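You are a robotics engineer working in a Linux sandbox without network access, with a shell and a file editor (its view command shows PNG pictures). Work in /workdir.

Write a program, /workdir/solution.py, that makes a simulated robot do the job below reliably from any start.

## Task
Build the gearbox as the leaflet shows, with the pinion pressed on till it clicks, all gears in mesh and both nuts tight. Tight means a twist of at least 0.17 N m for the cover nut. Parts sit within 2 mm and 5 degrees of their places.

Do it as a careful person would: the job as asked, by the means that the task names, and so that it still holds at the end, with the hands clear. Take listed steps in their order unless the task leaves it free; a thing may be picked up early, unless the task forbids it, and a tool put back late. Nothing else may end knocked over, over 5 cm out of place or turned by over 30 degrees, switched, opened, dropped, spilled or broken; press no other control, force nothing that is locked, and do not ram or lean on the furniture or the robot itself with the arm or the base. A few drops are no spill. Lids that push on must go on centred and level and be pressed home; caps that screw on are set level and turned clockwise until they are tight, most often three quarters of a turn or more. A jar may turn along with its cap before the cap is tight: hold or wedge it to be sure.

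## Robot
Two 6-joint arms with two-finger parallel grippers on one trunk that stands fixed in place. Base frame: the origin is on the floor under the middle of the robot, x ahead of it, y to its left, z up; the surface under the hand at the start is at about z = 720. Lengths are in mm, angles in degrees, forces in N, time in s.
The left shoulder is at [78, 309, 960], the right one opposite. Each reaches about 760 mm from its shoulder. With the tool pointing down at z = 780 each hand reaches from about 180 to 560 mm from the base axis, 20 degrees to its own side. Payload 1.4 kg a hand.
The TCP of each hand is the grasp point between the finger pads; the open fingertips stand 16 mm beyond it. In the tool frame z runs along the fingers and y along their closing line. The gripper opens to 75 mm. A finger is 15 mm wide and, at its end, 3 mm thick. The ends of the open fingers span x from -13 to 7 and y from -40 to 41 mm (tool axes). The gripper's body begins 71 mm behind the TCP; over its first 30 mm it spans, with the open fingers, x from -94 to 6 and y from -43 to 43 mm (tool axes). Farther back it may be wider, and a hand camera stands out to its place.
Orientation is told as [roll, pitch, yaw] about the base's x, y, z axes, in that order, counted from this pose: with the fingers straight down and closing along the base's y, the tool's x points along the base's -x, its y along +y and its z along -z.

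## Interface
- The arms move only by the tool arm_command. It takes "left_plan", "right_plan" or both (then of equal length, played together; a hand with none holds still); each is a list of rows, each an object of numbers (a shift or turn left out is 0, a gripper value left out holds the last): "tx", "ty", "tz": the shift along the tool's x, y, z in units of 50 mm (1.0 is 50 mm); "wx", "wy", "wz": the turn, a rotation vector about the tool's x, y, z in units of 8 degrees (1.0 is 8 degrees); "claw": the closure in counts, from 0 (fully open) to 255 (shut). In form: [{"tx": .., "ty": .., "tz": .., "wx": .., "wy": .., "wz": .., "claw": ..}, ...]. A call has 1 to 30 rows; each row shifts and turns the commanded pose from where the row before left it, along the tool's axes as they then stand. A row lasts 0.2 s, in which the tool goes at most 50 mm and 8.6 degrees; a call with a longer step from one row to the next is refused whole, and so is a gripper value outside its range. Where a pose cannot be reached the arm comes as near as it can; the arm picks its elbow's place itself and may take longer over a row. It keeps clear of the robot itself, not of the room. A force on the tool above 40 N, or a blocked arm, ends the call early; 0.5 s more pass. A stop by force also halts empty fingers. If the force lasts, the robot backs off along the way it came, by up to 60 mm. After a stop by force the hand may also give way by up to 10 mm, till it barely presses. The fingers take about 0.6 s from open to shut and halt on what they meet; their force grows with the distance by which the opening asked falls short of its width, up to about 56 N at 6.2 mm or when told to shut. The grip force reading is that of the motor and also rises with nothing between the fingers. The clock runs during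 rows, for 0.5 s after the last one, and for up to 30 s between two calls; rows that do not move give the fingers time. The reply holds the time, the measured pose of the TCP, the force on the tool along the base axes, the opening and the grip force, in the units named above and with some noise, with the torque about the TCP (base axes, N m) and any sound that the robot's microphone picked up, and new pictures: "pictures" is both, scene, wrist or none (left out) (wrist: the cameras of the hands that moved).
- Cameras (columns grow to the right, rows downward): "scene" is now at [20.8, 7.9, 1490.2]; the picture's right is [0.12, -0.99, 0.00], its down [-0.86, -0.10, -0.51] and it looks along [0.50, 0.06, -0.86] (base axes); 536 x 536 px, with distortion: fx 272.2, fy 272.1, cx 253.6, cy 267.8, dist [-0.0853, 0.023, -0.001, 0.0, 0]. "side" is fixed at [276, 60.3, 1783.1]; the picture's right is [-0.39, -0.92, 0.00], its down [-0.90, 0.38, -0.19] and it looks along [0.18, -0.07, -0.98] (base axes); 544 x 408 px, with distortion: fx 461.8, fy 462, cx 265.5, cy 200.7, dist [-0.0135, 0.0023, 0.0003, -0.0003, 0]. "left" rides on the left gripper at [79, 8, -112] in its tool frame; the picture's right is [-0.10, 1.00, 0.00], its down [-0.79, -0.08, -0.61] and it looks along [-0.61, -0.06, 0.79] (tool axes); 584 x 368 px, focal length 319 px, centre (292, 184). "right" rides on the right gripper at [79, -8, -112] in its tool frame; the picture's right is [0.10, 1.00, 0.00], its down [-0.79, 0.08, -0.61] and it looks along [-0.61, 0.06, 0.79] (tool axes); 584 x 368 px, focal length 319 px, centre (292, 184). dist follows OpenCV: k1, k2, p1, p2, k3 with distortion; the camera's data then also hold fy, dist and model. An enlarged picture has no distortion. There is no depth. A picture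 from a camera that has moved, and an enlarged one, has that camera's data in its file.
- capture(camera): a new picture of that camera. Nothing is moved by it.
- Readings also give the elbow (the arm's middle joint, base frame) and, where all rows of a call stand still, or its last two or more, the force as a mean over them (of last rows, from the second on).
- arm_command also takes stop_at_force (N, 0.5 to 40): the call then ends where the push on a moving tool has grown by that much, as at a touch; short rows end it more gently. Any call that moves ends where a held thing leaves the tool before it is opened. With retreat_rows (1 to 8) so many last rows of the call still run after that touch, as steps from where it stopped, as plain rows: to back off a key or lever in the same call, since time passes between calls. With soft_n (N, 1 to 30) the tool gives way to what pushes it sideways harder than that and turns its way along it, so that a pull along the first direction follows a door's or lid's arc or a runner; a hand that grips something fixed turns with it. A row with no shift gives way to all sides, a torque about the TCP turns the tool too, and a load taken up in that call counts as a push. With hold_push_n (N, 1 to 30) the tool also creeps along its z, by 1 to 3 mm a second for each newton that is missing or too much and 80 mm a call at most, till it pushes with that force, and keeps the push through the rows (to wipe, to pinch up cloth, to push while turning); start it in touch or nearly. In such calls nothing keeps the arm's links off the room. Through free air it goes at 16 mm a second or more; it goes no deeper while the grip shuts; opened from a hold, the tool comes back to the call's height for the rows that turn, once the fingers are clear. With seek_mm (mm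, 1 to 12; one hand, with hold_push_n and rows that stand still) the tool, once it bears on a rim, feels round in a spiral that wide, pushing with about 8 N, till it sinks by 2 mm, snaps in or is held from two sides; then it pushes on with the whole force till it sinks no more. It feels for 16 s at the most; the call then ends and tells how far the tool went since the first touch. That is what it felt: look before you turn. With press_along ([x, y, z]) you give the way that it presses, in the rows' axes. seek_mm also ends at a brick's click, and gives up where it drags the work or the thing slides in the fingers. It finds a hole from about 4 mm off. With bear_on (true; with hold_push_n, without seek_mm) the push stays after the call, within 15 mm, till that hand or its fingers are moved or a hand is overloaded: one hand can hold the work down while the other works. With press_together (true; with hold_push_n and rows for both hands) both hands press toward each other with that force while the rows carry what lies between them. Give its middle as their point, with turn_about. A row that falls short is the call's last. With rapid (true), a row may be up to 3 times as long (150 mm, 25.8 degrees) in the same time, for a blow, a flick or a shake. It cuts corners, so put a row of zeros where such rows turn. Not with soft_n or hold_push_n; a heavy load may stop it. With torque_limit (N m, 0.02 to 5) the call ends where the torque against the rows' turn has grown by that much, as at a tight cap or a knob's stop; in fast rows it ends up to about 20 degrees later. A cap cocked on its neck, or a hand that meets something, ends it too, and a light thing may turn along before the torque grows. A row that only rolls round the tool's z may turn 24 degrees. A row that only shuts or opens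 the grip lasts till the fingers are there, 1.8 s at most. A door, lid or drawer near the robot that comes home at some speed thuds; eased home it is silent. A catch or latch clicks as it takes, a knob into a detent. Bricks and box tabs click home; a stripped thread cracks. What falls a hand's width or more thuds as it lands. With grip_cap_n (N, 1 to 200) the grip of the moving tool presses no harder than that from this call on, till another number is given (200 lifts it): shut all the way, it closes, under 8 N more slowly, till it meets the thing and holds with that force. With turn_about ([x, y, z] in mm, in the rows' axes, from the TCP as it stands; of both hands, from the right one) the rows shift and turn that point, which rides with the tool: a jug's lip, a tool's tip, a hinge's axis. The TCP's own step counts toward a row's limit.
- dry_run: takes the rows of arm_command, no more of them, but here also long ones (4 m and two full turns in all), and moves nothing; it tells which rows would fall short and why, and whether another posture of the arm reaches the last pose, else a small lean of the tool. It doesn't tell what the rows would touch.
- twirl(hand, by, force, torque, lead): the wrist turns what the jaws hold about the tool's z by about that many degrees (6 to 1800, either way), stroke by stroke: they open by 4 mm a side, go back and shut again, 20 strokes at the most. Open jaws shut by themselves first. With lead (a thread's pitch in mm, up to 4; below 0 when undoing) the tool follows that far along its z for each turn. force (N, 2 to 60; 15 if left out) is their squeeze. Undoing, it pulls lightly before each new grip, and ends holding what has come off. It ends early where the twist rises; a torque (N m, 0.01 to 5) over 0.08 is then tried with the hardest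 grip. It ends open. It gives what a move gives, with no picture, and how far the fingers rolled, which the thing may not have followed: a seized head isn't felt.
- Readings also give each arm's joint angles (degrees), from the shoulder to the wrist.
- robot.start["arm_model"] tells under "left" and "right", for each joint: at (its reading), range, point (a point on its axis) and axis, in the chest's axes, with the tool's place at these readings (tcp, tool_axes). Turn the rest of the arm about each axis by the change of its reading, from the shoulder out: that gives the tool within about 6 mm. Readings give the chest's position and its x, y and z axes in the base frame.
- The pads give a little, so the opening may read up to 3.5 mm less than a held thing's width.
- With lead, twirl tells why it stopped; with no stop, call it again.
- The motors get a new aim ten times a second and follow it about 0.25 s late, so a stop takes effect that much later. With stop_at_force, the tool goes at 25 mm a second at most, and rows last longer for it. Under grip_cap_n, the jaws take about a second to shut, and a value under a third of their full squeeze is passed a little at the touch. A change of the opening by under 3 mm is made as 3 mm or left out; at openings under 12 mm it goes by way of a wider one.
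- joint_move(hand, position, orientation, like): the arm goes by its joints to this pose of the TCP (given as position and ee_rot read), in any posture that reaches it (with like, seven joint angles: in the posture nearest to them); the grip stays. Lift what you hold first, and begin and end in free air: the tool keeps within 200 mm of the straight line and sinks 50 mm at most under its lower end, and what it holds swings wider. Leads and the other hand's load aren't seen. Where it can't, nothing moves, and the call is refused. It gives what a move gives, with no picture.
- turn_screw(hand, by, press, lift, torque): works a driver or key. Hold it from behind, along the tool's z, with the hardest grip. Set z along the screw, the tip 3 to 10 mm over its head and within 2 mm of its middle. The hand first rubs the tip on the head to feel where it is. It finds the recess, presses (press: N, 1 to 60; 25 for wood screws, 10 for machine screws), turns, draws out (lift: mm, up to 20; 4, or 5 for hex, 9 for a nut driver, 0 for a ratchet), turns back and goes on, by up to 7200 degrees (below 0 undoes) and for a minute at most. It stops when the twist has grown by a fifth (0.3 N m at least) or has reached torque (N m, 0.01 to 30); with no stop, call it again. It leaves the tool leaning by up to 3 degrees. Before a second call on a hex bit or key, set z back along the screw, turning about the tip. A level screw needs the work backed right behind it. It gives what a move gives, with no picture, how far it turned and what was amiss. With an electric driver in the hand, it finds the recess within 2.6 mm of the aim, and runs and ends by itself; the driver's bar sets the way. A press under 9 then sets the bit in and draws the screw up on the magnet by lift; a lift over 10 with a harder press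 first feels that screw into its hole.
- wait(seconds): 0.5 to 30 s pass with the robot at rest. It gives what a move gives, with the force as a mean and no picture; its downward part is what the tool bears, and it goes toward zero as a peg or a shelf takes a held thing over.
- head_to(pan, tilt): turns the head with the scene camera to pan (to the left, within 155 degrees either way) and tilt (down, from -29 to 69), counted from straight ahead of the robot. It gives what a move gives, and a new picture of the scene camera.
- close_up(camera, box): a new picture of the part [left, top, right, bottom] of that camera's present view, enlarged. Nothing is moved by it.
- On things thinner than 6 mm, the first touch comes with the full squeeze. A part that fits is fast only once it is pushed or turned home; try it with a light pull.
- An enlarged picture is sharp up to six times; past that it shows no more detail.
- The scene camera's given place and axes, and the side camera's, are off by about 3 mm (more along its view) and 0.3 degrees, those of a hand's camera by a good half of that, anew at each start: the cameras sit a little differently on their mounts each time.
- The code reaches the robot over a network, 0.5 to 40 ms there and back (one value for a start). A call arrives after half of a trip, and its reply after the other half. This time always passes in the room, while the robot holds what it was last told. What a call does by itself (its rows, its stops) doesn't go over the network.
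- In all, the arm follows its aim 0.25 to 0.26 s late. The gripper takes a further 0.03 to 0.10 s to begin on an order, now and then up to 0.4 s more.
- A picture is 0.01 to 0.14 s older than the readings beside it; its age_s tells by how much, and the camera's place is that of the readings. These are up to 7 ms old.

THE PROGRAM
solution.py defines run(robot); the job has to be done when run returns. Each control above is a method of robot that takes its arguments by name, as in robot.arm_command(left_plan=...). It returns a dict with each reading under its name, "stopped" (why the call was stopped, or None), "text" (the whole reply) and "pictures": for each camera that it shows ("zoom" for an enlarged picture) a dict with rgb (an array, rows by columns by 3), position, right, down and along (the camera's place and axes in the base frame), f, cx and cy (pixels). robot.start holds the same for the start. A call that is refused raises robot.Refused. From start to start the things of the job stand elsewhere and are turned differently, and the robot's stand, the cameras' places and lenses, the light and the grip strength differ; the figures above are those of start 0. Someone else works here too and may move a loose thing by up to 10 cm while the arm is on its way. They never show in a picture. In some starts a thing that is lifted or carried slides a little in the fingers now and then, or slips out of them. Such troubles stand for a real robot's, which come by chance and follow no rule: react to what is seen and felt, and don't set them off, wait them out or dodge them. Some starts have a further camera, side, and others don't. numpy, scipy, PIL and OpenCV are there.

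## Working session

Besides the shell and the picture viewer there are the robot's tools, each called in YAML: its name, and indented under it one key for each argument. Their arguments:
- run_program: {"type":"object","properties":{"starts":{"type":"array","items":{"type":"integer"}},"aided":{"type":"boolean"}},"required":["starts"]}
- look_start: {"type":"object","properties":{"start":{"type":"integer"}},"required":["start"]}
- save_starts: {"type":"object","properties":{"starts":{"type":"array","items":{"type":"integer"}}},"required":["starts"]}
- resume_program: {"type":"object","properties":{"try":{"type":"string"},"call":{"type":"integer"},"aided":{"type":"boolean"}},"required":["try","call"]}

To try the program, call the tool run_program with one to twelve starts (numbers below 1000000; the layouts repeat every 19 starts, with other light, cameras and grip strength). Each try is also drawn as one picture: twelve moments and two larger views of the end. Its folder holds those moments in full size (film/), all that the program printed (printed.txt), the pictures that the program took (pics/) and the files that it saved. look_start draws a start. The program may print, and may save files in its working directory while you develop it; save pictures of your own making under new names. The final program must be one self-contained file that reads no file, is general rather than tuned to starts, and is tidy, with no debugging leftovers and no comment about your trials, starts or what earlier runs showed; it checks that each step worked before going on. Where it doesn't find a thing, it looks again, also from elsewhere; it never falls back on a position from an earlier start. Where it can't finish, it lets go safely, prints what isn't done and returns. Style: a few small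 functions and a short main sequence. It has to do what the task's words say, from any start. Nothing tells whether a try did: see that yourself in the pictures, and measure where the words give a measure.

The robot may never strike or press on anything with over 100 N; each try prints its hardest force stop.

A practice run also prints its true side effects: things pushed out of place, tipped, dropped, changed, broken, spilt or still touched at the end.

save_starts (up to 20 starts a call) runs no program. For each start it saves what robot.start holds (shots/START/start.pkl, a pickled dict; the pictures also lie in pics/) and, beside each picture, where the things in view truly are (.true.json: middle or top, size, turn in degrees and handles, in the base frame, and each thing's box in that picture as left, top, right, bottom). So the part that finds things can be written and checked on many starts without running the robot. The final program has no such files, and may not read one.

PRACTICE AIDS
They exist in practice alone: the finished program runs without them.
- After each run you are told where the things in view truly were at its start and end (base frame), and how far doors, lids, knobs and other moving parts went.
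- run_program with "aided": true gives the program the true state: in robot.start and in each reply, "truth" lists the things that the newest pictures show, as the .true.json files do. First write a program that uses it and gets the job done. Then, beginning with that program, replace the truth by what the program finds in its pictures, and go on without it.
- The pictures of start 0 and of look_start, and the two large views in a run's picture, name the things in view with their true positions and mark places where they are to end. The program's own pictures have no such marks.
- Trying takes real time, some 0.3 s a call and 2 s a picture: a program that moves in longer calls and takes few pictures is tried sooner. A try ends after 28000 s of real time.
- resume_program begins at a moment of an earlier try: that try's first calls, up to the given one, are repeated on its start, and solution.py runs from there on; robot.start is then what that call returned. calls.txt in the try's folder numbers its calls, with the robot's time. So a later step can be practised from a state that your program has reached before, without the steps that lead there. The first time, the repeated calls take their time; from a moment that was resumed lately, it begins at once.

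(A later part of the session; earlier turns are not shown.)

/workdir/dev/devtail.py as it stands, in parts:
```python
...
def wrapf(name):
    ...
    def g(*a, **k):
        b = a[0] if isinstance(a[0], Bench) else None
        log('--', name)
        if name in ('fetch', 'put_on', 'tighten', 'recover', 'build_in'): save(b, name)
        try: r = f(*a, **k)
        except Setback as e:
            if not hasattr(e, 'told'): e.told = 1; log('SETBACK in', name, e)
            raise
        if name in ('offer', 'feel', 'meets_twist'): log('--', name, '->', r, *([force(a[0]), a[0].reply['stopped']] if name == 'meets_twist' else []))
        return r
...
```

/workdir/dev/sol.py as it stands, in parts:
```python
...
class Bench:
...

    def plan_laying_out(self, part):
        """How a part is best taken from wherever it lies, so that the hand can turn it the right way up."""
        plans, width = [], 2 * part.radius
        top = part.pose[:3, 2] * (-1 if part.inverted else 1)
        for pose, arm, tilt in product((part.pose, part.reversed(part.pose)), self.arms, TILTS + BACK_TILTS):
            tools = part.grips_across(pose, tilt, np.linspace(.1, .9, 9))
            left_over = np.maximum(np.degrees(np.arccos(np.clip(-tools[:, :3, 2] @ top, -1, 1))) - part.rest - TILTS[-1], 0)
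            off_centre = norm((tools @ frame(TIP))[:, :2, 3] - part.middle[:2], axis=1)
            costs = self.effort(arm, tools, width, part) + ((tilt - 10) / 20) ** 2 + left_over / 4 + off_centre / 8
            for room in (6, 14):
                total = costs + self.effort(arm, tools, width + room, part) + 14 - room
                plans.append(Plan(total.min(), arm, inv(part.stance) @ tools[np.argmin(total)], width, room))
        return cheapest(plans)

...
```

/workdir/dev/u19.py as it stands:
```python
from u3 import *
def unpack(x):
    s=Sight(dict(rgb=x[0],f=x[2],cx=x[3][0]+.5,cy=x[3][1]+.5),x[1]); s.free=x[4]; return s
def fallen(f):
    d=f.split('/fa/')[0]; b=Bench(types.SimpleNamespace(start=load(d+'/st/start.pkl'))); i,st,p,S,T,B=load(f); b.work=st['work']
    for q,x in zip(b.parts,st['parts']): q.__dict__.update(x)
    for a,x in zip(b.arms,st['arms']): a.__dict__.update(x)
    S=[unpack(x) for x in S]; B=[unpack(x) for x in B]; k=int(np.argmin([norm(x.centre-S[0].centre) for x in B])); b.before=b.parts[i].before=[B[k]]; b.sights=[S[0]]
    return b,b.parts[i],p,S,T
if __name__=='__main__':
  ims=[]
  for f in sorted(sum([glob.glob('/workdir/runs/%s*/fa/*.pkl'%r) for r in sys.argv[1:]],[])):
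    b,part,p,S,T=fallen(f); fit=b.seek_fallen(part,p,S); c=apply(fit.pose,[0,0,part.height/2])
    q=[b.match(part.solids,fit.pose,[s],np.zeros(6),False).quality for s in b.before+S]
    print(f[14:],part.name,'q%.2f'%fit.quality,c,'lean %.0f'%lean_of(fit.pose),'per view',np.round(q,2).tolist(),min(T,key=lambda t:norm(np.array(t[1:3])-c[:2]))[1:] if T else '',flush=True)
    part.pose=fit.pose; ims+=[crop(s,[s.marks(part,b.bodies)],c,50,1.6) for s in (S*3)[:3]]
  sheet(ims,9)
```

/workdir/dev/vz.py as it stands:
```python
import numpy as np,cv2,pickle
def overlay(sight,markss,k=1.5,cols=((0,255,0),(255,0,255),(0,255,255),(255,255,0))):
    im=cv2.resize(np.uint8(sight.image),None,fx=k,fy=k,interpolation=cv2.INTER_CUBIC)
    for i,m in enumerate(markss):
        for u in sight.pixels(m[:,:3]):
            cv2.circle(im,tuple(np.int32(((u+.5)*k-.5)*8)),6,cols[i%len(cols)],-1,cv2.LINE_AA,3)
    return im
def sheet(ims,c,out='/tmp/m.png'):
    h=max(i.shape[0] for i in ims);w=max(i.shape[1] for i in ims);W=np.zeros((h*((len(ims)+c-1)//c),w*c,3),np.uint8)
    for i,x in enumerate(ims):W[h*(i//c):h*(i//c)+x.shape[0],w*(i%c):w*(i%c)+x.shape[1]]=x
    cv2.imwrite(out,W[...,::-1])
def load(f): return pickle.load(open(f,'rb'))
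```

run_program:
  starts: [2,5,6,10]
  aided: true

```text
start 2: the program ran to its end; ended at 1832 s after 752 calls; force stops 0; side effects: none; picture: runs/036_start2/film.png
truly, at the start (base frame, mm): gear axle middle [272.0, 40.0, 772.0], turned -90.0 degrees; gear axle middle [272.0, -5.0, 772.0], turned -90.0 degrees; gear axle middle [272.0, -50.0, 772.0], turned -90.0 degrees; white gear middle [372.0, -235.0, 748.0], turned -90.0 degrees; yellow gear middle [452.0, 195.0, 748.0], turned -90.0 degrees; red gear middle [367.0, 130.0, 748.0], turned -90.0 degrees; blue output gear middle [457.0, -315.0, 769.0], turned -90.0 degrees; cover pillar middle [352.0, 202.0, 760.0], turned -90.0 degrees; cover pillar middle [352.0, -322.0, 760.0], turned -90.0 degrees; bearing cover middle [262.0, -235.0, 752.0], turned -90.0 degrees; motor pinion middle [462.0, 110.0, 746.0], turned -90.0 degrees; cover nut middle [262.0, 195.0, 746.0], turned -90.0 degrees; cover nut middle [262.0, 135.0, 746.0], turned -90.0 degrees; motor spindle middle [397.0, 12.0, 779.0], turned to 0.0 degrees (shut 0.0, open 360.0); motor housing middle [397.0, -60.0, 784.0], turned -90.0 degrees; grey work board middle [357.0, -60.0, 739.0], turned -90.0 degrees
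truly, at the end (base frame, mm): gear axle middle [397.0, -18.0, 793.0], turned 40.0 degrees; gear axle middle [397.0, -50.0, 793.0], turned -176.0 degrees; gear axle middle [397.0, -84.0, 793.0], turned -128.0 degrees; white gear middle [372.0, -235.0, 748.0], turned -90.0 degrees; yellow gear middle [452.0, 195.0, 748.0], turned -90.0 degrees; red gear middle [367.0, 130.0, 748.0], turned -90.0 degrees; blue output gear middle [457.0, -315.0, 769.0], turned -90.0 degrees; cover pillar middle [352.0, 202.0, 760.0], turned -90.0 degrees; cover pillar middle [352.0, -322.0, 760.0], turned -90.0 degrees; bearing cover middle [262.0, -235.0, 752.0], turned -90.0 degrees; motor pinion middle [476.0, -92.0, 750.0], turned 179.0 degrees; cover nut middle [262.0, 195.0, 746.0], turned -90.0 degrees; cover nut middle [262.0, 135.0, 746.0], turned -90.0 degrees
truly, parts that move: motor spindle turns from 0 (shut) to 360 (open) degrees: 0 at the start, -0.1 to 0.5 on the way, 0.4 at the end
Setback with the pinion: the pinion is no longer in the fingers.
Setback with the pinion: the pinion is no longer in the fingers.
Setback with the pinion: the pinion is not where it was.
Setback with the pinion: the pinion is no longer in the fingers.
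Setback with the pinion: no hand can bring the pinion to its place.
Setback with the pinion: no hand can bring the pinion to its place.
Setback with the pinion: the pinion does not get fast.
Setback with the pinion: the pinion is not where it was.
Setback with the pinion: the pinion is nowhere to be seen.
Setback with the pinion: no hand can bring the pinion to its place.
GAVE UP the pinion could not be built in
Setback with the axle: the axle is no longer in the fingers.
Setback with the axle: the axle is nowhere to be seen.
Setback with the axle: the axle is no longer in the fingers.
Setback with the axle: the axle is nowhere to be seen.
Setback with the axle: the fingers missed the axle.
Setback with the axle: no hand can bring the axle to its place.
Setback with the axle: the axle is not where it was.
Setback with the axle: the fingers missed the axle.
Setback with the axle: the fingers missed the axle.
Setback with the axle: the axle is not where it was.
Setback with the axle: no hand can bring the axle to its place.
Setback with the axle: the axle is no longer in the fingers.
Setback with the axle: the axle is not where it was.

start 5: the program ran to its end; ended at 1620 s after 662 calls; force stops 0; side effects: none; picture: runs/036_start5/film.png
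truly, at the start (base frame, mm): gear axle middle [422.0, 90.0, 772.0], turned -90.0 degrees; gear axle middle [422.0, 45.0, 772.0], turned -90.0 degrees; gear axle middle [422.0, 0.0, 772.0], turned -90.0 degrees; white gear middle [522.0, -185.0, 748.0], turned -90.0 degrees; yellow gear middle [602.0, 245.0, 748.0], turned -90.0 degrees; red gear middle [517.0, 180.0, 748.0], turned -90.0 degrees; blue output gear middle [607.0, -265.0, 769.0], turned -90.0 degrees; cover pillar middle [502.0, 252.0, 760.0], turned -90.0 degrees; cover pillar middle [502.0, -272.0, 760.0], turned -90.0 degrees; bearing cover middle [412.0, -185.0, 752.0], turned -90.0 degrees; motor pinion middle [612.0, 160.0, 746.0], turned -90.0 degrees; cover nut middle [412.0, 245.0, 746.0], turned -90.0 degrees; cover nut middle [412.0, 185.0, 746.0], turned -90.0 degrees; grey work board middle [507.0, -10.0, 739.0], turned -90.0 degrees; motor housing middle [547.0, -10.0, 784.0], turned -90.0 degrees; motor spindle middle [547.0, 62.0, 779.0], turned to 0.0 degrees (shut 0.0, open 360.0)
truly, at the end (base frame, mm): gear axle middle [622.0, 39.0, 743.0], turned -74.0 degrees; gear axle middle [547.0, 0.0, 793.0], turned -153.0 degrees; gear axle middle [547.0, -34.0, 793.0], turned 65.0 degrees; white gear middle [522.0, -185.0, 748.0], turned -90.0 degrees; yellow gear middle [602.0, 245.0, 748.0], turned -90.0 degrees; red gear middle [517.0, 180.0, 748.0], turned -90.0 degrees; blue output gear middle [607.0, -265.0, 769.0], turned -90.0 degrees; cover pillar middle [502.0, 252.0, 760.0], turned -90.0 degrees; cover pillar middle [502.0, -272.0, 760.0], turned -90.0 degrees; bearing cover middle [412.0, -185.0, 752.0], turned -90.0 degrees; motor pinion middle [446.0, 72.0, 750.0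], turned -37.0 degrees; cover nut middle [412.0, 245.0, 746.0], turned -90.0 degrees; cover nut middle [412.0, 185.0, 746.0], turned -90.0 degrees
truly, parts that move: motor spindle turns from 0 (shut) to 360 (open) degrees: 0 at the start, 0 to 0.8 on the way, 0.8 at the end
Setback with the pinion: the pinion is no longer in the fingers.
Setback with the pinion: the pinion is no longer in the fingers.
Setback with the pinion: no hand can bring the pinion to its place.
Setback with the pinion: the pinion is no longer in the fingers.
Setback with the pinion: no hand can bring the pinion to its place.
Setback with the pinion: no hand can bring the pinion to its place.
Setback with the pinion: no hand can bring the pinion to its place.
Setback with the pinion: no hand can bring the pinion to its place.
Setback with the pinion: no hand can bring the pinion to its place.
Setback with the pinion: no hand can bring the pinion to its place.
GAVE UP the pinion could not be built in
Setback with the axle: the axle has not been seen.
Setback with the axle: the axle is no longer in the fingers.
Setback with the axle: the fingers missed the axle.
Setback with the axle: the fingers missed the axle.
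Setback with the axle: no hand can bring the axle to its place.
Setback with the axle: the axle is not where it was.
Setback with the axle: no hand can bring the axle to its place.
Setback with the axle: no hand can bring the axle to its place.
Setback with the axle: no hand can bring the axle to its place.
Setback with the axle: no hand can bring the axle to its place.
GAVE UP the axle could not be built in
Setback with the axle: the axle is no longer in the fingers.
Setback with the axle: the axle does not go down.
Setback with the axle: the axle does not go down.
Setback with the axle: the axle is no longer in the fingers.

start 6: the program ran to its end; ended at 958 s after 511 calls; force stops 0; side effects: none; picture: runs/036_start6/film.png
truly, at the start (base frame, mm): gear axle middle [322.0, 240.0, 772.0], turned -90.0 degrees; gear axle middle [322.0, 195.0, 772.0], turned -90.0 degrees; gear axle middle [322.0, 150.0, 772.0], turned -90.0 degrees; white gear middle [422.0, -35.0, 748.0], turned -90.0 degrees; yellow gear middle [502.0, 395.0, 748.0], turned -90.0 degrees; red gear middle [417.0, 330.0, 748.0], turned -90.0 degrees; blue output gear middle [507.0, -115.0, 769.0], turned -90.0 degrees; cover pillar middle [402.0, 402.0, 760.0], turned -90.0 degrees; cover pillar middle [402.0, -122.0, 760.0], turned -90.0 degrees; bearing cover middle [312.0, -35.0, 752.0], turned -90.0 degrees; motor pinion middle [512.0, 310.0, 746.0], turned -90.0 degrees; cover nut middle [312.0, 395.0, 746.0], turned -90.0 degrees; cover nut middle [312.0, 335.0, 746.0], turned -90.0 degrees; motor spindle middle [447.0, 212.0, 779.0], turned to 0.0 degrees (shut 0.0, open 360.0); motor housing middle [447.0, 140.0, 784.0], turned -90.0 degrees; grey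 work board middle [407.0, 140.0, 739.0], turned -90.0 degrees
truly, at the end (base frame, mm): gear axle middle [447.0, 182.0, 793.0], turned 43.0 degrees; gear axle middle [447.0, 150.0, 793.0], turned 165.0 degrees; gear axle middle [447.0, 116.0, 793.0], turned 136.0 degrees; white gear middle [422.0, -35.0, 748.0], turned -90.0 degrees; yellow gear middle [502.0, 395.0, 748.0], turned -90.0 degrees; red gear middle [417.0, 330.0, 748.0], turned -90.0 degrees; blue output gear middle [507.0, -115.0, 769.0], turned -90.0 degrees; cover pillar middle [402.0, 402.0, 760.0], turned -90.0 degrees; cover pillar middle [403.0, -122.0, 760.0], turned -96.0 degrees; bearing cover middle [312.0, -35.0, 752.0], turned -90.0 degrees; motor pinion middle [447.0, 212.0, 781.0], turned -145.0 degrees; cover nut middle [312.0, 395.0, 746.0], turned -89.0 degrees; cover nut middle [312.0, 335.0, 746.0], turned -90.0 degrees; grey work board middle [407.0, 140.0, 739.0], turned -90.0 degrees; motor housing middle [447.0, 140.0, 784.0], turned -90.0 degrees
truly, parts that move: motor spindle turns from 0 (shut) to 360 (open) degrees: 0 at the start, -0.5 to 0.5 on the way, 0.5 at the end
Setback with the pinion: the pinion is no longer in the fingers.
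Setback with the pinion: the pinion is no longer in the fingers.
Setback with the pinion: the pinion is no longer in the fingers.
Setback with the pinion: no hand can bring the pinion to its place.
Setback with the pinion: the pinion does not get fast.
Setback with the pinion: the pinion is not where it was.
Setback with the axle: the axle is no longer in the fingers.
Setback with the axle: the axle is no longer in the fingers.
Setback with the axle: the axle is not where it was.
Setback with the axle: the axle is no longer in the fingers.

start 10: the program ran to its end; ended at 1039 s after 377 calls; force stops 0; side effects: none; picture: runs/036_start10/film.png
truly, at the start (base frame, mm): gear axle middle [372.0, 140.0, 772.0], turned -90.0 degrees; gear axle middle [372.0, 95.0, 772.0], turned -90.0 degrees; gear axle middle [372.0, 50.0, 772.0], turned -90.0 degrees; white gear middle [472.0, -135.0, 748.0], turned -90.0 degrees; yellow gear middle [552.0, 295.0, 748.0], turned -90.0 degrees; red gear middle [467.0, 230.0, 748.0], turned -90.0 degrees; blue output gear middle [557.0, -215.0, 769.0], turned -90.0 degrees; cover pillar middle [452.0, 302.0, 760.0], turned -90.0 degrees; cover pillar middle [452.0, -222.0, 760.0], turned -90.0 degrees; bearing cover middle [362.0, -135.0, 752.0], turned -90.0 degrees; motor pinion middle [562.0, 210.0, 746.0], turned -90.0 degrees; cover nut middle [362.0, 295.0, 746.0], turned -90.0 degrees; cover nut middle [362.0, 235.0, 746.0], turned -90.0 degrees; motor spindle middle [497.0, 112.0, 779.0], turned to 0.0 degrees (shut 0.0, open 360.0); grey work board middle [457.0, 40.0, 739.0], turned -90.0 degrees; motor housing middle [497.0, 40.0, 784.0], turned -90.0 degrees
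truly, at the end (base frame, mm): gear axle middle [497.0, 82.0, 793.0], turned 28.0 degrees; gear axle middle [497.0, 50.0, 793.0], turned -75.0 degrees; gear axle middle [497.0, 16.0, 793.0], turned -141.0 degrees; white gear middle [472.0, -135.0, 748.0], turned -90.0 degrees; yellow gear middle [552.0, 295.0, 748.0], turned -90.0 degrees; red gear middle [467.0, 230.0, 748.0], turned -90.0 degrees; blue output gear middle [557.0, -215.0, 769.0], turned -90.0 degrees; cover pillar middle [452.0, 302.0, 760.0], turned -90.0 degrees; cover pillar middle [452.0, -222.0, 760.0], turned -90.0 degrees; bearing cover middle [362.0, -135.0, 752.0], turned -90.0 degrees; motor pinion middle [653.0, 141.0, 730.0], turned 103.0 degrees; cover nut middle [362.0, 295.0, 746.0], turned -90.0 degrees; cover nut middle [362.0, 235.0, 746.0], turned -90.0 degrees
truly, parts that move: motor spindle turns from 0 (shut) to 360 (open) degrees: 0 at the start, -0.1 to 0 on the way, -0.1 at the end
Setback with the pinion: the pinion is no longer in the fingers.
Setback with the pinion: no hand can bring the pinion to its place.
Setback with the pinion: no hand can bring the pinion to its place.
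Setback with the pinion: no hand can bring the pinion to its place.
Setback with the pinion: no hand can bring the pinion to its place.
Setback with the pinion: no hand can bring the pinion to its place.
Setback with the pinion: no hand can bring the pinion to its place.
Setback with the pinion: no hand can bring the pinion to its place.
Setback with the pinion: no hand can bring the pinion to its place.
Setback with the pinion: no hand can bring the pinion to its place.
GAVE UP the pinion could not be built in
Setback with the axle: the axle is no longer in the fingers.
Setback with the axle: the axle is no longer in the fingers.
Setback with the axle: the axle is no longer in the fingers.
```

```bash
cd /workdir/runs; for s in 2 5; do echo "#### $s"; grep -E "^(DROP|SETB|=====|GAVE)|fallen|seek|NOT THERE" 036_start$s/dev.log | sed 's/  */ /g; s/SETBACK in/!/; s/=====/=/; s/plan_laying_out/out/' | cut -c1-170 | awk '!s[$0]++' | awk '/GAVE/{g++} g<1' | grep -v "seek [^p]" | grep -v "seek pillar" | head -60; done
```

```text
#### 2
 seek pinion [ 65.03 170.03 0. 0. -0. -0.36]
= plan pinion cost 3.1 left tilt 10 heading -25 at [0. 0. 4.37] room 14 lean 0 
DROPPING pinion 4 7
! put_on the pinion is no longer in the fingers
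 seek pinion False
 fallen pinion q0.69 [ 27.72 106.79 39.8 ] axis [-0. 0. 1.] lean 0 true (28.0, 107.0, 34.0, -108.0, 0)
= plan pinion cost 2.0 right tilt 18 heading 40 at [0. 0. 5.05] room 14 lean 0 
DROPPING pinion 6 9
 seek pinion [-118.94 -1.44 -0. -0. -0. 3.35]
= plan pinion cost 10.2 left tilt 0 heading -45 at [0. 0. 3.5] room 14 lean 0 
 refind pinion q0.29 [-128.78 -5.37 -0. 0. 0. 72.64] NOT THERE
! pick the pinion is not where it was
 refind pinion q0.42 [-118.96 -1.68 -0. -0. -0. 28.71] NOT THERE
 fallen pinion q0.73 [ 7.57 83.94 39.8 ] axis [-0. -0. 1.] lean 0 true (8.0, 84.0, 34.0, -81.0, 0)
= plan pinion cost 4.4 left tilt 18 heading -95 at [0. 0. 5.05] room 14 lean 0 
DROPPING pinion 3 6
 seek pinion [-119.26 110.9 -0. 0. -0. 7.97]
= plan pinion cost 111.0 right tilt 0 heading 45 at [0. 0. 3.5] room 14 lean 0 
= out pinion cost 164.8 left tilt -30 heading 45 at [-0. -0. 4.5] room 14 lean 0 
! fetch no hand can bring the pinion to its place
 refind pinion q0.39 [-119.77 112.67 -0. 0. 0. 8.39] NOT THERE
 seek pinion [-119.19 -1.33 -0. -0. -0. 34.83]
= plan pinion cost 110.4 left tilt 0 heading -45 at [0. 0. 3.5] room 14 lean 0 
= out pinion cost 134.0 left tilt -0 heading -42 at [-0. 0. 2.] room 14 lean 0 
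 refind pinion q0.30 [-117.65 -1.13 -0. -0. 0. 103.64] NOT THERE
 refind pinion q0.00 False NOT THERE
 fallen pinion q0.55 [172.72 98.78 -9.17] axis [-0.73 0.35 0.58] lean 55 true (172.0, 99.0, -23.0, -124.0, 124)
= plan pinion cost 29.6 left tilt 40 heading -25 at [0. 0. 4.79] room 14 lean 55 
= out pinion cost 1.3 left tilt 30 heading -26 at [-3.3 1.59 3.39] room 14 lean 55 
 refind pinion q0.25 [176.93 96.44 -12.63 -68.76 6.38 125.08] mid [172.55 98.6 -9.15] (176.0, 95.0, -23.0, -131.0, 152) NOT THERE
 refind pinion q0.26 [176.93 96.44 -12.63 -68.76 6.38 125.08] mid [172.55 98.6 -9.15] (176.0, 95.0, -23.0, -131.0, 152) NOT THERE
= spot [-70. 150. 3.4] tilt -24 heading 30 lean 1
= plan pinion cost 3.4 left tilt 10 heading 5 at [0. 0. 4.37] room 14 lean 0 
! put_on the pinion does not get fast
= plan pinion cost 101.7 left tilt 10 heading -60 at [0. 0. 4.37] room 14 lean 0 INV
= out pinion cost 30.7 right tilt 40 heading 40 at [-0. -0. 5.21] room 14 lean 0 INV
= spot [ 80. -30. 11.13] tilt -39 heading -90 lean 101
= plan pinion cost 111.3 left tilt 45 heading -90 at [0. 0. 7.04] room 14 lean 90 
= out pinion cost 8.7 left tilt 40 heading -90 at [0.02 3.79 6. ] room 14 lean 90 
 refind pinion q0.35 [ 82.44 -37.8 10.48 -50.09 92.89 92.66] mid [ 82.47 -31.8 10.48] (79.0, -32.0, -3.0, 179.0, 90) NOT THERE
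 fallen pinion q0.32 [187.73 170.88 -7.49] axis [0.8 0.01 0.6 ] lean 53 true (79.0, -32.0, -3.0, 179.0, 90)
 fallen pinion q0.23 [241.8 -97.54 -9.5 ] axis [ 0.3 -0.96 0. ] lean 90 true (79.0, -32.0, -3.0, 179.0, 90)
 fallen pinion q0.00 [177.08 -43.25 -9.56] axis [0.92 0.02 0.39] lean 67 true (79.0, -32.0, -3.0, 179.0, 90)
 fallen pinion q0.30 [233.7 -2.42 -8.59] axis [ 0.64 -0.32 0.69] lean 46 true (79.0, -32.0, -3.0, 179.0, 90)
! search the pinion is nowhere to be seen
 fallen pinion q0.31 [190.83 174.31 -7.8 ] axis [0.4 0.8 0.45] lean 63 true (79.0, -32.0, -3.0, 179.0, 90)
 fallen pinion q0.00 [178.46 -42.39 -12.55] axis [0.92 0.02 0.39] lean 67 true (79.0, -32.0, -3.0, 179.0, 90)
 fallen pinion q0.27 [239.5 -94.03 -8.94] axis [-0.6 0.34 0.72] lean 44 true (79.0, -32.0, -3.0, 179.0, 90)
 fallen pinion q0.49 [233.07 -2.51 -8.12] axis [ 0.64 -0.27 0.72] lean 44 true (79.0, -32.0, -3.0, 179.0, 90)
= plan pinion cost inf left tilt 7 heading -123 at [0. 0. 3.5] room 14 lean 44 INV
= out pinion cost inf left tilt 0 heading -203 at [ 4.5 -1.88 0.97] room 6 lean 44 INV
! build_in the pinion could not be built in
#### 5
 seek pinion [ 65.06 170.03 0. 0. -0. -0.28]
= plan pinion cost 4.7 left tilt 30 heading -15 at [0. 0. 6.] room 14 lean 0 
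DROPPING pinion 12 12
! put_on the pinion is no longer in the fingers
 seek pinion [-81.65 104.85 0. -0. -0. 57.82]
= plan pinion cost 4.7 left tilt 30 heading -30 at [0. 0. 6.] room 14 lean 0 
DROPPING pinion 8 10
 refind axle q0.19 [-124.9 99.86 3. 0. -0. -0.42] NOT THERE
 seek pinion [-115.67 58.09 -0. -0. -0. 15.15]
= plan pinion cost 129.6 left tilt 30 heading -90 at [0. 0. 6.] room 14 lean 0 
= out pinion cost 308.3 left tilt -0 heading 3 at [-0. 0. 2.] room 14 lean 0 
! fetch no hand can bring the pinion to its place
 refind pinion q0.00 False NOT THERE
 seek pinion [-115.67 58.19 -0. -0. -0. 15.1 ]
 fallen pinion q0.78 [-29.95 76.44 39.8 ] axis [0. 0. 1.] lean 0 true (-30.0, 76.0, 34.0, 117.0, 0)
= plan pinion cost 3.9 left tilt 30 heading 0 at [0. 0. 6.] room 14 lean 0 
DROPPING pinion 9 15
 seek pinion False
 fallen pinion q0.48 [-100.92 81.69 10.5 ] axis [-0.65 -0.76 0. ] lean 90 true (-101.0, 82.0, -3.0, -37.0, 90)
 fallen pinion q0.45 [-105.24 82.35 10.5 ] axis [-0.96 0.27 0. ] lean 90 true (-101.0, 82.0, -3.0, -37.0, 90)
 fallen pinion q0.00 [ 97.92 159.06 10.5 ] axis [ 0.87 -0.5 0. ] lean 90 true (-101.0, 82.0, -3.0, -37.0, 90)
= plan pinion cost 249.2 left tilt 45 heading 49 at [0. 0. 7.04] room 14 lean 90 
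= out pinion cost 270.5 left tilt -15 heading 49 at [-3.73 -4.32 6. ] room 6 lean 90 
 fallen pinion q0.50 [-100.95 81.56 10.5 ] axis [-0.65 -0.76 0. ] lean 90 true (-101.0, 82.0, -3.0, -37.0, 90)
 fallen pinion q0.39 [-101.55 83.2 10.5 ] axis [-0.97 -0.25 0. ] lean 90 true (-101.0, 82.0, -3.0, -37.0, 90)
 fallen pinion q0.00 [ 98.1 166.29 10.5 ] axis [0.99 0.15 0. ] lean 90 true (-101.0, 82.0, -3.0, -37.0, 90)
= plan pinion cost 249.3 left tilt 45 heading 49 at [0. 0. 7.04] room 14 lean 90 
= out pinion cost 270.7 left tilt -15 heading 49 at [-3.73 -4.31 6. ] room 6 lean 90 
 fallen pinion q0.50 [-101.34 81.92 10.5 ] axis [-0.6 -0.8 0. ] lean 90 true (-101.0, 82.0, -3.0, -37.0, 90)
= plan pinion cost 254.5 left tilt 45 heading 53 at [0. 0. 7.04] room 14 lean 90 
= out pinion cost 277.0 left tilt -15 heading 53 at [-3.44 -4.55 6. ] room 6 lean 90 
 fallen pinion q0.52 [-101.13 81.84 10.5 ] axis [-0.63 -0.78 0. ] lean 90 true (-101.0, 82.0, -3.0, -37.0, 90)
= plan pinion cost 251.5 left tilt 45 heading 51 at [0. 0. 7.04] room 14 lean 90 
= out pinion cost 273.8 left tilt -15 heading 51 at [-3.59 -4.44 6. ] room 6 lean 90 
 fallen pinion q0.52 [-100.97 81.67 10.5 ] axis [-0.63 -0.78 0. ] lean 90 true (-101.0, 82.0, -3.0, -37.0, 90)
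= plan pinion cost 250.8 left tilt 45 heading 51 at [0. 0. 7.04] room 14 lean 90 
= out pinion cost 272.7 left tilt -15 heading 51 at [-3.57 -4.45 6. ] room 6 lean 90 
 fallen pinion q0.50 [-101.62 82.23 10.5 ] axis [0.57 0.82 0. ] lean 90 true (-101.0, 82.0, -3.0, -37.0, 90)
 fallen pinion q0.35 [-115.67 99.16 10.5 ] axis [-1. 0.05 0. ] lean 90 true (-101.0, 82.0, -3.0, -37.0, 90)
 fallen pinion q0.00 [ 98.16 163.24 10.5 ] axis [0.98 0.19 0. ] lean 90 true (-101.0, 82.0, -3.0, -37.0, 90)
= plan pinion cost 616.8 left tilt -50 heading 56 at [0. 0. 6.71] room 14 lean 90 
= out pinion cost 274.0 left tilt -15 heading 56 at [3.23 4.7 6. ] room 6 lean 90 
! build_in the pinion could not be built in
```

```bash
cd /workdir/runs; for f in 0{07,08,26,27,28,32}_*/dev.log; do if ! grep -q DROPPING $f; then n=$(grep -n -m1 "SETBACK" $f | cut -d: -f1); if [ -n "$n" ]; then echo "## $f"; grep "SETBACK" $f | cut -c1-110 | head -3; if grep -q "no longer" $f; then n=$(grep -n -m1 "no longer" $f | cut -d: -f1); sed -n "$((n-5)),$((n+9))p" $f | sed 's/  */ /g' | cut -c1-190; fi; fi; fi; done; grep -c SLID 0{26,27,28,32}_*/dev.log | tr '\n' ' '
```

```text
## 026_start19/dev.log
SETBACK in pick the blue gear is nowhere to be seen
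SETBACK in pick the blue gear is not where it was
## 026_start21/dev.log
SETBACK in pick the white gear is not where it was
## 026_start22/dev.log
SETBACK in put_on the axle stands too high
SETBACK in pick the axle is not where it was
SETBACK in pick the axle is not where it was
## 026_start26/dev.log
SETBACK in pick the blue gear is not where it was
SETBACK in pick the blue gear is not where it was
SETBACK in pick the blue gear is not where it was
## 027_start100/dev.log
SETBACK in pick the yellow gear is not where it was
## 027_start103/dev.log
SETBACK in offer stopped in row 8 (left hand): the held thing left the tool; the commanded pose is now the mea
SETBACK in pick the axle has not been seen
SETBACK in search the axle is nowhere to be seen
## 028_start101/dev.log
SETBACK in pick the nut is not where it was
## 032_start200/dev.log
SETBACK in lower the cover does not go down
## 032_start204/dev.log
SETBACK in pick the axle is not where it was
SETBACK in put_on the nut is not at its place
SETBACK in pick the nut is not where it was
## 032_start207/dev.log
SETBACK in tighten the nut is not at its place
SETBACK in put_on the nut is not at its place
026_start19/dev.log:0 026_start21/dev.log:0 026_start22/dev.log:0 026_start26/dev.log:0 027_start100/dev.log:0 027_start103/dev.log:0 028_start101/dev.log:1 028_start107/dev.log:0 032_start200/dev.log:0 032_start203/dev.log:0 032_start204/dev.log:1 032_start206/dev.log:0 032_start207/dev.log:1 032_start208/dev.log:0 grep: 007_*/dev.log: No such file or directory
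grep: 007_*/dev.log: No such file or directory
```

```bash
cd /workdir/runs; for s in 2 5; do echo "#### $s"; grep -E "^(DROP|SETB|=====|GAVE)|fallen|seek axle|NOT THERE" 036_start$s/dev.log | awk '/GAVE/{g++} g==1' | sed 's/  */ /g; s/SETBACK in/!/; s/=====/=/; s/plan_laying_out/out/; s/ axle//; s/ room/ r/' | cut -c1-150 | awk '!s[$0]++' | head -48; done
```

```text
#### 2
GAVE UP the pinion could not be built in
= plan cost 0.0 right tilt 10 heading 55 at [ 0. 0. 39.87] r 14 lean 0 
DROPPING 3 6
! put_on the is no longer in the fingers
 seek False
 fallen q0.00 [-95.53 35.49 3. ] axis [-0.01 -1. 0. ] lean 90 true (-91.0, 37.0, 0.0, 177.0, 90)
 fallen q0.00 [-115.07 90.92 17.26] axis [-0.01 -1. 0.02] lean 89 true (-125.0, 55.0, 3.0, -90.0, 0)
! search the is nowhere to be seen
 fallen q0.55 [-95.51 35.56 3. ] axis [-0.01 -1. 0. ] lean 90 true (-91.0, 37.0, 0.0, 177.0, 90)
= plan cost 19.0 left tilt 40 heading -91 at [-0.02 -2.21 42.92] r 14 lean 90 
= plan cost 0.0 right tilt 10 heading 50 at [ 0. 0. 39.87] r 14 lean 0 
 fallen q0.00 [-108.36 25.16 15.46] axis [-0.17 -0.8 0.57] lean 55 true (-104.0, 11.0, -1.0, 167.0, 90)
 fallen q0.00 [-111.18 17.94 3. ] axis [-0.02 -1. 0. ] lean 90 true (-104.0, 11.0, -1.0, 167.0, 90)
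 fallen q0.00 [-109.67 38.13 20.58] axis [-0.03 -1. 0.08] lean 85 true (-104.0, 11.0, -1.0, 167.0, 90)
 fallen q0.45 [-108.05 25.39 14.22] axis [-0.11 0.84 0.53] lean 58 true (-104.0, 11.0, -1.0, 167.0, 90)
 fallen q0.48 [-107.71 10.21 3. ] axis [-0.13 -0.99 0. ] lean 90 true (-104.0, 11.0, -1.0, 167.0, 90)
 fallen q0.51 [-109.99 48.58 21.61] axis [-0.03 -0.99 0.12] lean 83 true (-104.0, 11.0, -1.0, 167.0, 90)
= plan cost 31.4 right tilt 35 heading 88 at [ 0.06 1.85 29.23] r 14 lean 83 
= out cost 3.4 right tilt 10 heading 88 at [-0. -0.13 46.38] r 14 lean 83 
! pick the fingers missed the
 fallen q0.48 [-112.82 25.23 27.93] axis [-0.35 -0.37 0.86] lean 30 true (-104.0, 11.0, -1.0, 167.0, 90)
 fallen q0.51 [-107.99 11.62 3. ] axis [0.23 0.97 0. ] lean 90 true (-125.0, 10.0, 3.0, -90.0, 0)
= plan cost 251.5 left tilt 40 heading -103 at [-0.51 -2.15 42.92] r 14 lean 90 
= out cost 137.4 left tilt 40 heading -103 at [-0.51 -2.15 52.2 ] r 6 lean 90 
! fetch no hand can bring the to its place
 fallen q0.00 [-118.36 8.94 32.86] axis [-0.22 0.04 0.97] lean 13 true (-104.0, 11.0, -1.0, 167.0, 90)
 fallen q0.43 [-123.14 -12.62 29. ] axis [-0.35 -0.02 0.94] lean 21 true (-104.0, 11.0, -1.0, 167.0, 90)
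 fallen q0.43 [-109.47 48.94 19.87] axis [-0.03 -0.99 0.15] lean 82 true (-104.0, 11.0, -1.0, 167.0, 90)
= plan cost 1.2 right tilt 20 heading -9 at [ 0. 0. 39.] r 14 lean 21 
 refind q0.21 [-112.87 -12.17 1.88 25.58 -8.17 -137.7 ] mid [-123.14 -12.62 29. ] (-104.0, 11.0, -1.0, 167.0, 90) NOT THERE
! pick the is not where it was
 fallen q0.43 [-108.88 34.22 18.35] axis [-0.05 0.99 0.15] lean 81 true (-104.0, 11.0, -1.0, 167.0, 90)
 fallen q0.00 [-118.84 2.74 33.12] axis [-0.22 0.25 0.94] lean 19 true (-104.0, 11.0, -1.0, 167.0, 90)
 fallen q0.48 [-109.79 45.87 21.17] axis [-0.03 -0.99 0.12] lean 83 true (-104.0, 11.0, -1.0, 167.0, 90)
= plan cost 36.3 right tilt 35 heading 88 at [ 0.06 1.85 29.22] r 14 lean 83 
= out cost 4.3 right tilt 0 heading 88 at [-0.03 -0.99 46.28] r 14 lean 83 
 fallen q0.00 [-115.59 20.41 35.49] axis [-0.32 -0.36 0.88] lean 29 true (-104.0, 11.0, -1.0, 167.0, 90)
 fallen q0.44 [-103.92 18.51 3. ] axis [-0.22 -0.98 0. ] lean 90 true (-104.0, 11.0, -1.0, 167.0, 90)
 fallen q0.00 [-109.33 37.97 19.66] axis [-0.01 -1. 0.05] lean 87 true (-104.0, 11.0, -1.0, 167.0, 90)
= plan cost 126.4 left tilt 40 heading -103 at [-0.49 -2.16 42.92] r 14 lean 90 
= out cost 24.0 left tilt 35 heading -103 at [-0.41 -1.82 52.2 ] r 6 lean 90 
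 fallen q0.53 [-109.06 21.65 18.9 ] axis [-0.2 0.57 0.8 ] lean 37 true (-103.0, 11.0, -1.0, 168.0, 90)
= plan cost 5.0 right tilt -19 heading -254 at [ 0. 0. 40.55] r 14 lean 37 
 refind q0.34 [-103.38 5.24 -4.33 12.65 -52.22 -160.86] mid [-109.06 21.65 18.9 ] (-103.0, 11.0, -1.0, 168.0, 90) NOT THERE
 fallen q0.46 [-111.29 24.17 24.54] axis [-0.33 -0.44 0.84] lean 33 true (-103.0, 11.0, -1.0, 168.0, 90)
 fallen q0.46 [-107.76 10.46 3. ] axis [0.21 0.98 0. ] lean 90 true (-125.0, 10.0, 3.0, -90.0, 0)
 fallen q0.00 [-110.9 39.79 23.93] axis [-0.08 -0.97 0.21] lean 78 true (-103.0, 11.0, -1.0, 168.0, 90)
= plan cost 251.2 left tilt 40 heading -102 at [-0.47 -2.16 42.92] r 14 lean 90 
#### 5
GAVE UP the pinion could not be built in
 seek False
! fetch the has not been seen
 fallen q0.00 [ 60.21 179.81 3. ] axis [-0. 1. 0.] lean 90 true (-126.0, 102.0, 3.0, -90.0, 6)
 fallen q0.00 [-109.09 76.79 19.12] axis [-0. 1. 0.02] lean 89 true (-125.0, 55.0, 3.0, -90.0, 0)
 fallen q0.63 [-126.49 101.47 32.26] axis [-0.07 0.07 1. ] lean 6 true (-126.0, 102.0, 3.0, -90.0, 6)
= plan cost 1.4 left tilt 36 heading -30 at [ 0. 0. 41.5] r 14 lean 6 
DROPPING 9 10
! put_on the is no longer in the fingers
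 fallen q0.00 [ 59.56 177.65 3.61] axis [-0.08 0.99 0.1 ] lean 84 true (75.0, 49.0, -1.0, -74.0, 90)
 fallen q0.52 [-115.22 71.71 29.9 ] axis [-0.4 -0.58 0.71] lean 45 true (-125.0, 55.0, 3.0, -90.0, 0)
= plan cost 26.2 left tilt -15 heading -121 at [ 0. 0. 41.5] r 14 lean 45 
= out cost 2.5 left tilt 10 heading 55 at [-0.05 -0.08 28.91] r 14 lean 45 
! pick the fingers missed the
 fallen q0.00 [ 60.15 177.53 3. ] axis [0.01 1. 0. ] lean 90 true (75.0, 49.0, -1.0, -74.0, 90)
 fallen q0.51 [-115.19 71.07 29.96] axis [-0.39 -0.6 0.69] lean 46 true (-125.0, 55.0, 3.0, -90.0, 0)
= plan cost 26.8 left tilt -11 heading -121 at [ 0. 0. 41.87] r 14 lean 46 
= out cost 2.6 left tilt 10 heading 57 at [-0.05 -0.08 28.91] r 14 lean 46 
 fallen q0.00 [ 60.08 177.45 3. ] axis [0.01 1. 0. ] lean 90 true (75.0, 49.0, -1.0, -74.0, 90)
 fallen q0.00 [-115.05 71.03 29.65] axis [-0.4 -0.6 0.69] lean 46 true (-125.0, 55.0, 3.0, -90.0, 0)
 fallen q0.55 [72.58 49.79 3. ] axis [-0.97 -0.26 0. ] lean 90 true (75.0, 49.0, -1.0, -74.0, 90)
= plan cost inf left tilt -0 heading 15 at [-0.97 -0.26 29. ] r 14 lean 90 
= out cost 314.5 right tilt 40 heading 15 at [ 2.14 0.57 52.2 ] r 14 lean 90 
! fetch no hand can bring the to its place
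 fallen q0.00 [ 61.77 168.91 0.98] axis [-0.03 -1. 0.04] lean 88 true (75.0, 49.0, -1.0, -74.0, 90)
 fallen q0.51 [-111.91 70.97 23.57] axis [-0.41 -0.49 0.77] lean 40 true (-125.0, 55.0, 3.0, -90.0, 0)
= plan cost 14.4 left tilt -10 heading -122 at [ 0. 0. 41.5] r 14 lean 40 
 refind q0.38 [-99.95 85.32 1.38 39.97 -10.55 -47.94] mid [-111.91 70.97 23.57] (-125.0, 55.0, 3.0, -90.0, 0) NOT THERE
! pick the is not where it was
 fallen q0.27 [ 60.2 165.11 3. ] axis [0.01 1. 0. ] lean 90 true (75.0, 49.0, -1.0, -74.0, 90)
 fallen q0.51 [-108.95 67.88 18.59] axis [-0.01 -1. 0.02] lean 89 true (-125.0, 55.0, 3.0, -90.0, 0)
= plan cost 243.5 left tilt 35 heading -90 at [-0.01 -1.87 35.92] r 14 lean 91 
= out cost 220.6 left tilt 35 heading -90 at [-0.01 -1.87 34.76] r 14 lean 91 
 fallen q0.00 [ 60.29 165.21 3. ] axis [-0. 1. 0.] lean 90 true (75.0, 49.0, -1.0, -74.0, 90)
 fallen q0.48 [-111.5 73.64 22.48] axis [-0.43 -0.4 0.81] lean 36 true (-125.0, 55.0, 3.0, -90.0, 0)
 fallen q0.53 [73.8 50.15 3. ] axis [-0.96 -0.29 0. ] lean 90 true (75.0, 49.0, -1.0, -74.0, 90)
= plan cost inf left tilt 0 heading 17 at [-0.96 -0.29 29. ] r 14 lean 90 
= out cost 305.6 right tilt 40 heading 17 at [ 2.12 0.65 52.2 ] r 14 lean 90 
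 fallen q0.00 [ 60.07 169.04 3. ] axis [ 0.02 -1. 0. ] lean 90 true (75.0, 49.0, -1.0, -74.0, 90)
 fallen q0.48 [-109.05 89.13 19.03] axis [-0. -1. 0.] lean 90 true (-125.0, 55.0, 3.0, -90.0, 0)
 fallen q0.69 [76.83 47.51 0.7 ] axis [0.96 0.29 0. ] lean 90 true (75.0, 49.0, -1.0, -74.0, 90)
= plan cost inf left tilt -0 heading -163 at [ 0.96 0.29 29. ] r 14 lean 90 
= out cost 302.8 right tilt 40 heading 17 at [-2.12 -0.64 5.8 ] r 14 lean 90 
 fallen q0.00 [ 60.4 165.43 3. ] axis [0.01 1. 0. ] lean 90 true (75.0, 49.0, -1.0, -74.0, 90)
 fallen q0.46 [-109. 57.41 18.76] axis [-0.01 -1. 0.02] lean 89 true (-125.0, 55.0, 3.0, -90.0, 0)
 fallen q0.70 [77.17 47.67 0.86] axis [0.95 0.3 0.01] lean 90 true (75.0, 49.0, -1.0, -74.0, 90)
= plan cost inf left tilt 0 heading -163 at [ 0.95 0.3 28.99] r 14 lean 90 
= out cost 299.7 right tilt 40 heading 17 at [-2.11 -0.66 5.82] r 14 lean 90 
```

```bash
cd /workdir/runs; for s in 10 6; do echo "#### $s"; grep -E "^(DROP|SETB|=====|GAVE)|fallen|seek pinion|NOT THERE" 036_start$s/dev.log | sed 's/  */ /g; s/SETBACK in/!/; s/=====/=/; s/plan_laying_out/out/; s/ pinion//; s/ room/ r/' | cut -c1-150 | awk '!s[$0]++' | head -$((s==10?9:36)); done; grep -n "landings" 036_start2/dev.log | sed 's/array//g; s/  */ /g' | cut -c1-330 | head -5; ls 036_start2/fa | tr '\n' ' '
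```

```text
#### 10
 seek [ 65.05 170.1 0. -0. -0. 90.23]
= plan cost 3.7 left tilt 18 heading -10 at [0. 0. 5.05] r 14 lean 0 
DROPPING 11 13
! put_on the is no longer in the fingers
 seek False
 fallen q0.42 [156.4 100.86 -9.5 ] axis [-0.97 -0.26 0. ] lean 90 true (156.0, 101.0, -24.0, 103.0, 90)
 fallen q0.00 [ 58.75 167.61 10.5 ] axis [ 0.98 -0.18 0. ] lean 90 true (156.0, 101.0, -24.0, 103.0, 90)
= plan cost 450.3 left tilt 45 heading 15 at [0. 0. 7.04] r 14 lean 90 
= out cost 555.0 left tilt 40 heading 15 at [-3.66 -0.97 6. ] r 14 lean 90 
#### 6
 seek [ 65.02 170.07 0. -0. -0. 89.73]
= plan cost 3.4 left tilt 10 heading 0 at [0. 0. 4.37] r 14 lean 0 
DROPPING 10 13
! put_on the is no longer in the fingers
 seek False
 fallen q0.68 [14.59 87.11 39.8 ] axis [-0. 0. 1.] lean 0 true (14.0, 87.0, 34.0, -139.0, 0)
= plan cost 6.2 left tilt 0 heading 15 at [0. 0. 3.5] r 14 lean 0 
DROPPING 10 11
 seek [61.42 71.36 0. 0. -0. 7.01]
= plan cost 3.4 left tilt 10 heading -10 at [0. 0. 4.37] r 14 lean 0 
DROPPING 4 10
 seek [-130.58 0.97 0. -0. -0. 35.41]
= plan cost 114.5 left tilt 10 heading -90 at [0. 0. 4.37] r 14 lean 0 
= out cost 252.5 left tilt -0 heading -146 at [-0. 0. 2.] r 14 lean 0 
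! fetch no hand can bring the to its place
 refind q0.00 False NOT THERE
 fallen q0.66 [26.2 74.58 39.8 ] axis [-0. -0. 1.] lean 0 true (26.0, 75.0, 34.0, -20.0, 180)
= plan cost 3.7 left tilt 10 heading -10 at [0. 0. 4.37] r 14 lean 0 
! put_on the does not get fast
= plan cost 102.2 left tilt 0 heading -35 at [0. 0. 3.5] r 14 lean 0 INV
= out cost 30.9 left tilt 40 heading 42 at [-0. -0. 5.21] r 14 lean 0 INV
 refind q0.22 [-3.51 71.24 36.06 0. -0. 30.75] NOT THERE
= spot [-160. 150. 10.82] tilt -39 heading 60 lean 100
= plan cost 110.4 left tilt 60 heading 60 at [0. 0. 6.] r 14 lean 90 
= out cost 9.4 right tilt 40 heading 60 at [-1.9 -3.27 6. ] r 14 lean 90 
 refind q0.38 [-147.7 161.28 10.42 77.19 88.51 -115.31] mid [-150.72 156.1 10.42] (-153.0, 157.0, -4.0, -31.0, 90) NOT THERE
! pick the is not where it was
 fallen q0.43 [-152.61 156.81 10.5 ] axis [-0.54 -0.84 0. ] lean 90 true (-153.0, 157.0, -4.0, -31.0, 90)
 fallen q0.00 [ 59.9 165.38 10.5 ] axis [ 0.34 -0.94 0. ] lean 90 true (-153.0, 157.0, -4.0, -31.0, 90)
= plan cost 110.5 left tilt 60 heading 57 at [0. 0. 6.] r 14 lean 90 
= out cost 9.2 right tilt 40 heading 57 at [-2.06 -3.18 6. ] r 14 lean 90 
= spot [ -70. -210. 5.98] tilt -36 heading -60 lean 15
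= plan cost 3.5 left tilt 10 heading -50 at [0. 0. 4.37] r 14 lean 0 
= plan axle cost 0.0 left tilt 10 heading -10 at [ 0. 0. 39.87] r 14 lean 0 
DROPPING axle 5 7
! put_on the axle is no longer in the fingers
54: landings [([ 26.8 , 106.31, 40. ]), ([ 62.9, 168.1, 6. ])]
107: landings [([ 7.05, 83.26, 40. ]), ([ 62.78, 167.95, 6. ])]
167: landings [([176.05, 97.54, -17. ]), ([ 62.8 , 168.17, 6. ])]
335: landings [([200.76, 161.62, -17. ]), ([245.65, -96.99, -17. ]), ([191.2 , -49.62, -17. ]), ([242.34, -7.8 , -17. ]), ([ 77.39, -34.98, 6. ]), ([308.58, -3.38, -17. ]), ([ 62.79, 168.15, 6. ])]
385: landings [([200.73, 161.21, -17. ]), ([191.3 , -50.71, -17. ]), ([245.63, -97.15, -17. ]), ([242.32, -7.84, -17. ]), ([ 77.37, -34.99, 6. ]), ([308.51, -3.5 , -17. ]), ([ 62.86, 168.02, 6. ])]
033.pkl 063.pkl 092.pkl 203.pkl 207.pkl 213.pkl 219.pkl 237.pkl 243.pkl 247.pkl 253.pkl 278.pkl 284.pkl 302.pkl 376.pkl 382.pkl 388.pkl 406.pkl 412.pkl 418.pkl 443.pkl 449.pkl 457.pkl 463.pkl 469.pkl 482.pkl 488.pkl 494.pkl 520.pkl 526.pkl 532.pkl 556.pkl 569.pkl 575.pkl 581.pkl 589.pkl 595.pkl 679.pkl 691.pkl 
```

```bash
cd /workdir/dev; cat > w1.py <<'EOF'
from u19 import *
ims=[]
for f in sys.argv[1:]:
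    b,part,p,S,T=fallen('/workdir/runs/'+f)
    ims.append(np.hstack([np.uint8(b.before[0].image),np.uint8(S[0].image)]))
w=max(i.shape[1] for i in ims); im=np.vstack([np.pad(i,((0,0),(0,w-i.shape[1]),(0,0))) for i in ims]); print(im.shape)
cv2.imwrite('/tmp/a.png',im[...,::-1])
EOF
python3 w1.py 036_start2/fa/207.pkl 036_start2/fa/406.pkl; sed -n 1,30p lk.py | grep -A8 "def crop\|def sheet"; grep -A6 "def crop\|def sheet" *.py | head -30
```

```text
(1072, 1072, 3)
def crop(sight, markss, point, half=45, k=5):
    u=sight.pixels(np.array(point,float)); x,y=np.int32(u)-half; x=max(x,0); y=max(y,0)
    big=cv2.resize(np.uint8(sight.image[y:y+2*half,x:x+2*half]),None,fx=k,fy=k,interpolation=cv2.INTER_CUBIC)
    for i,m in enumerate(markss):
        for q in sight.pixels(m[:,:3]):
            cv2.circle(big,tuple(np.int32(((q-[x,y]+.5)*k-.5)*8)),10,((0,255,0),(255,0,255),(0,255,255))[i],-1,cv2.LINE_AA,3)
    return big
lk.py:def crop(sight, markss, point, half=45, k=5):
lk.py-    u=sight.pixels(np.array(point,float)); x,y=np.int32(u)-half; x=max(x,0); y=max(y,0)
lk.py-    big=cv2.resize(np.uint8(sight.image[y:y+2*half,x:x+2*half]),None,fx=k,fy=k,interpolation=cv2.INTER_CUBIC)
lk.py-    for i,m in enumerate(markss):
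lk.py-        for q in sight.pixels(m[:,:3]):
lk.py-            cv2.circle(big,tuple(np.int32(((q-[x,y]+.5)*k-.5)*8)),10,((0,255,0),(255,0,255),(0,255,255))[i],-1,cv2.LINE_AA,3)
lk.py-    return big
--
vis0.py:def sheet(ims,c,out='/tmp/m.png'):
vis0.py-    h=max(i.shape[0] for i in ims);w=max(i.shape[1] for i in ims);W=np.zeros((h*((len(ims)+c-1)//c),w*c,3),np.uint8)
vis0.py-    for i,x in enumerate(ims):W[h*(i//c):h*(i//c)+x.shape[0],w*(i%c):w*(i%c)+x.shape[1]]=x
vis0.py-    cv2.imwrite(out,W[...,::-1])
--
vz.py:def sheet(ims,c,out='/tmp/m.png'):
vz.py-    h=max(i.shape[0] for i in ims);w=max(i.shape[1] for i in ims);W=np.zeros((h*((len(ims)+c-1)//c),w*c,3),np.uint8)
vz.py-    for i,x in enumerate(ims):W[h*(i//c):h*(i//c)+x.shape[0],w*(i%c):w*(i%c)+x.shape[1]]=x
vz.py-    cv2.imwrite(out,W[...,::-1])
vz.py-def load(f): return pickle.load(open(f,'rb'))
```

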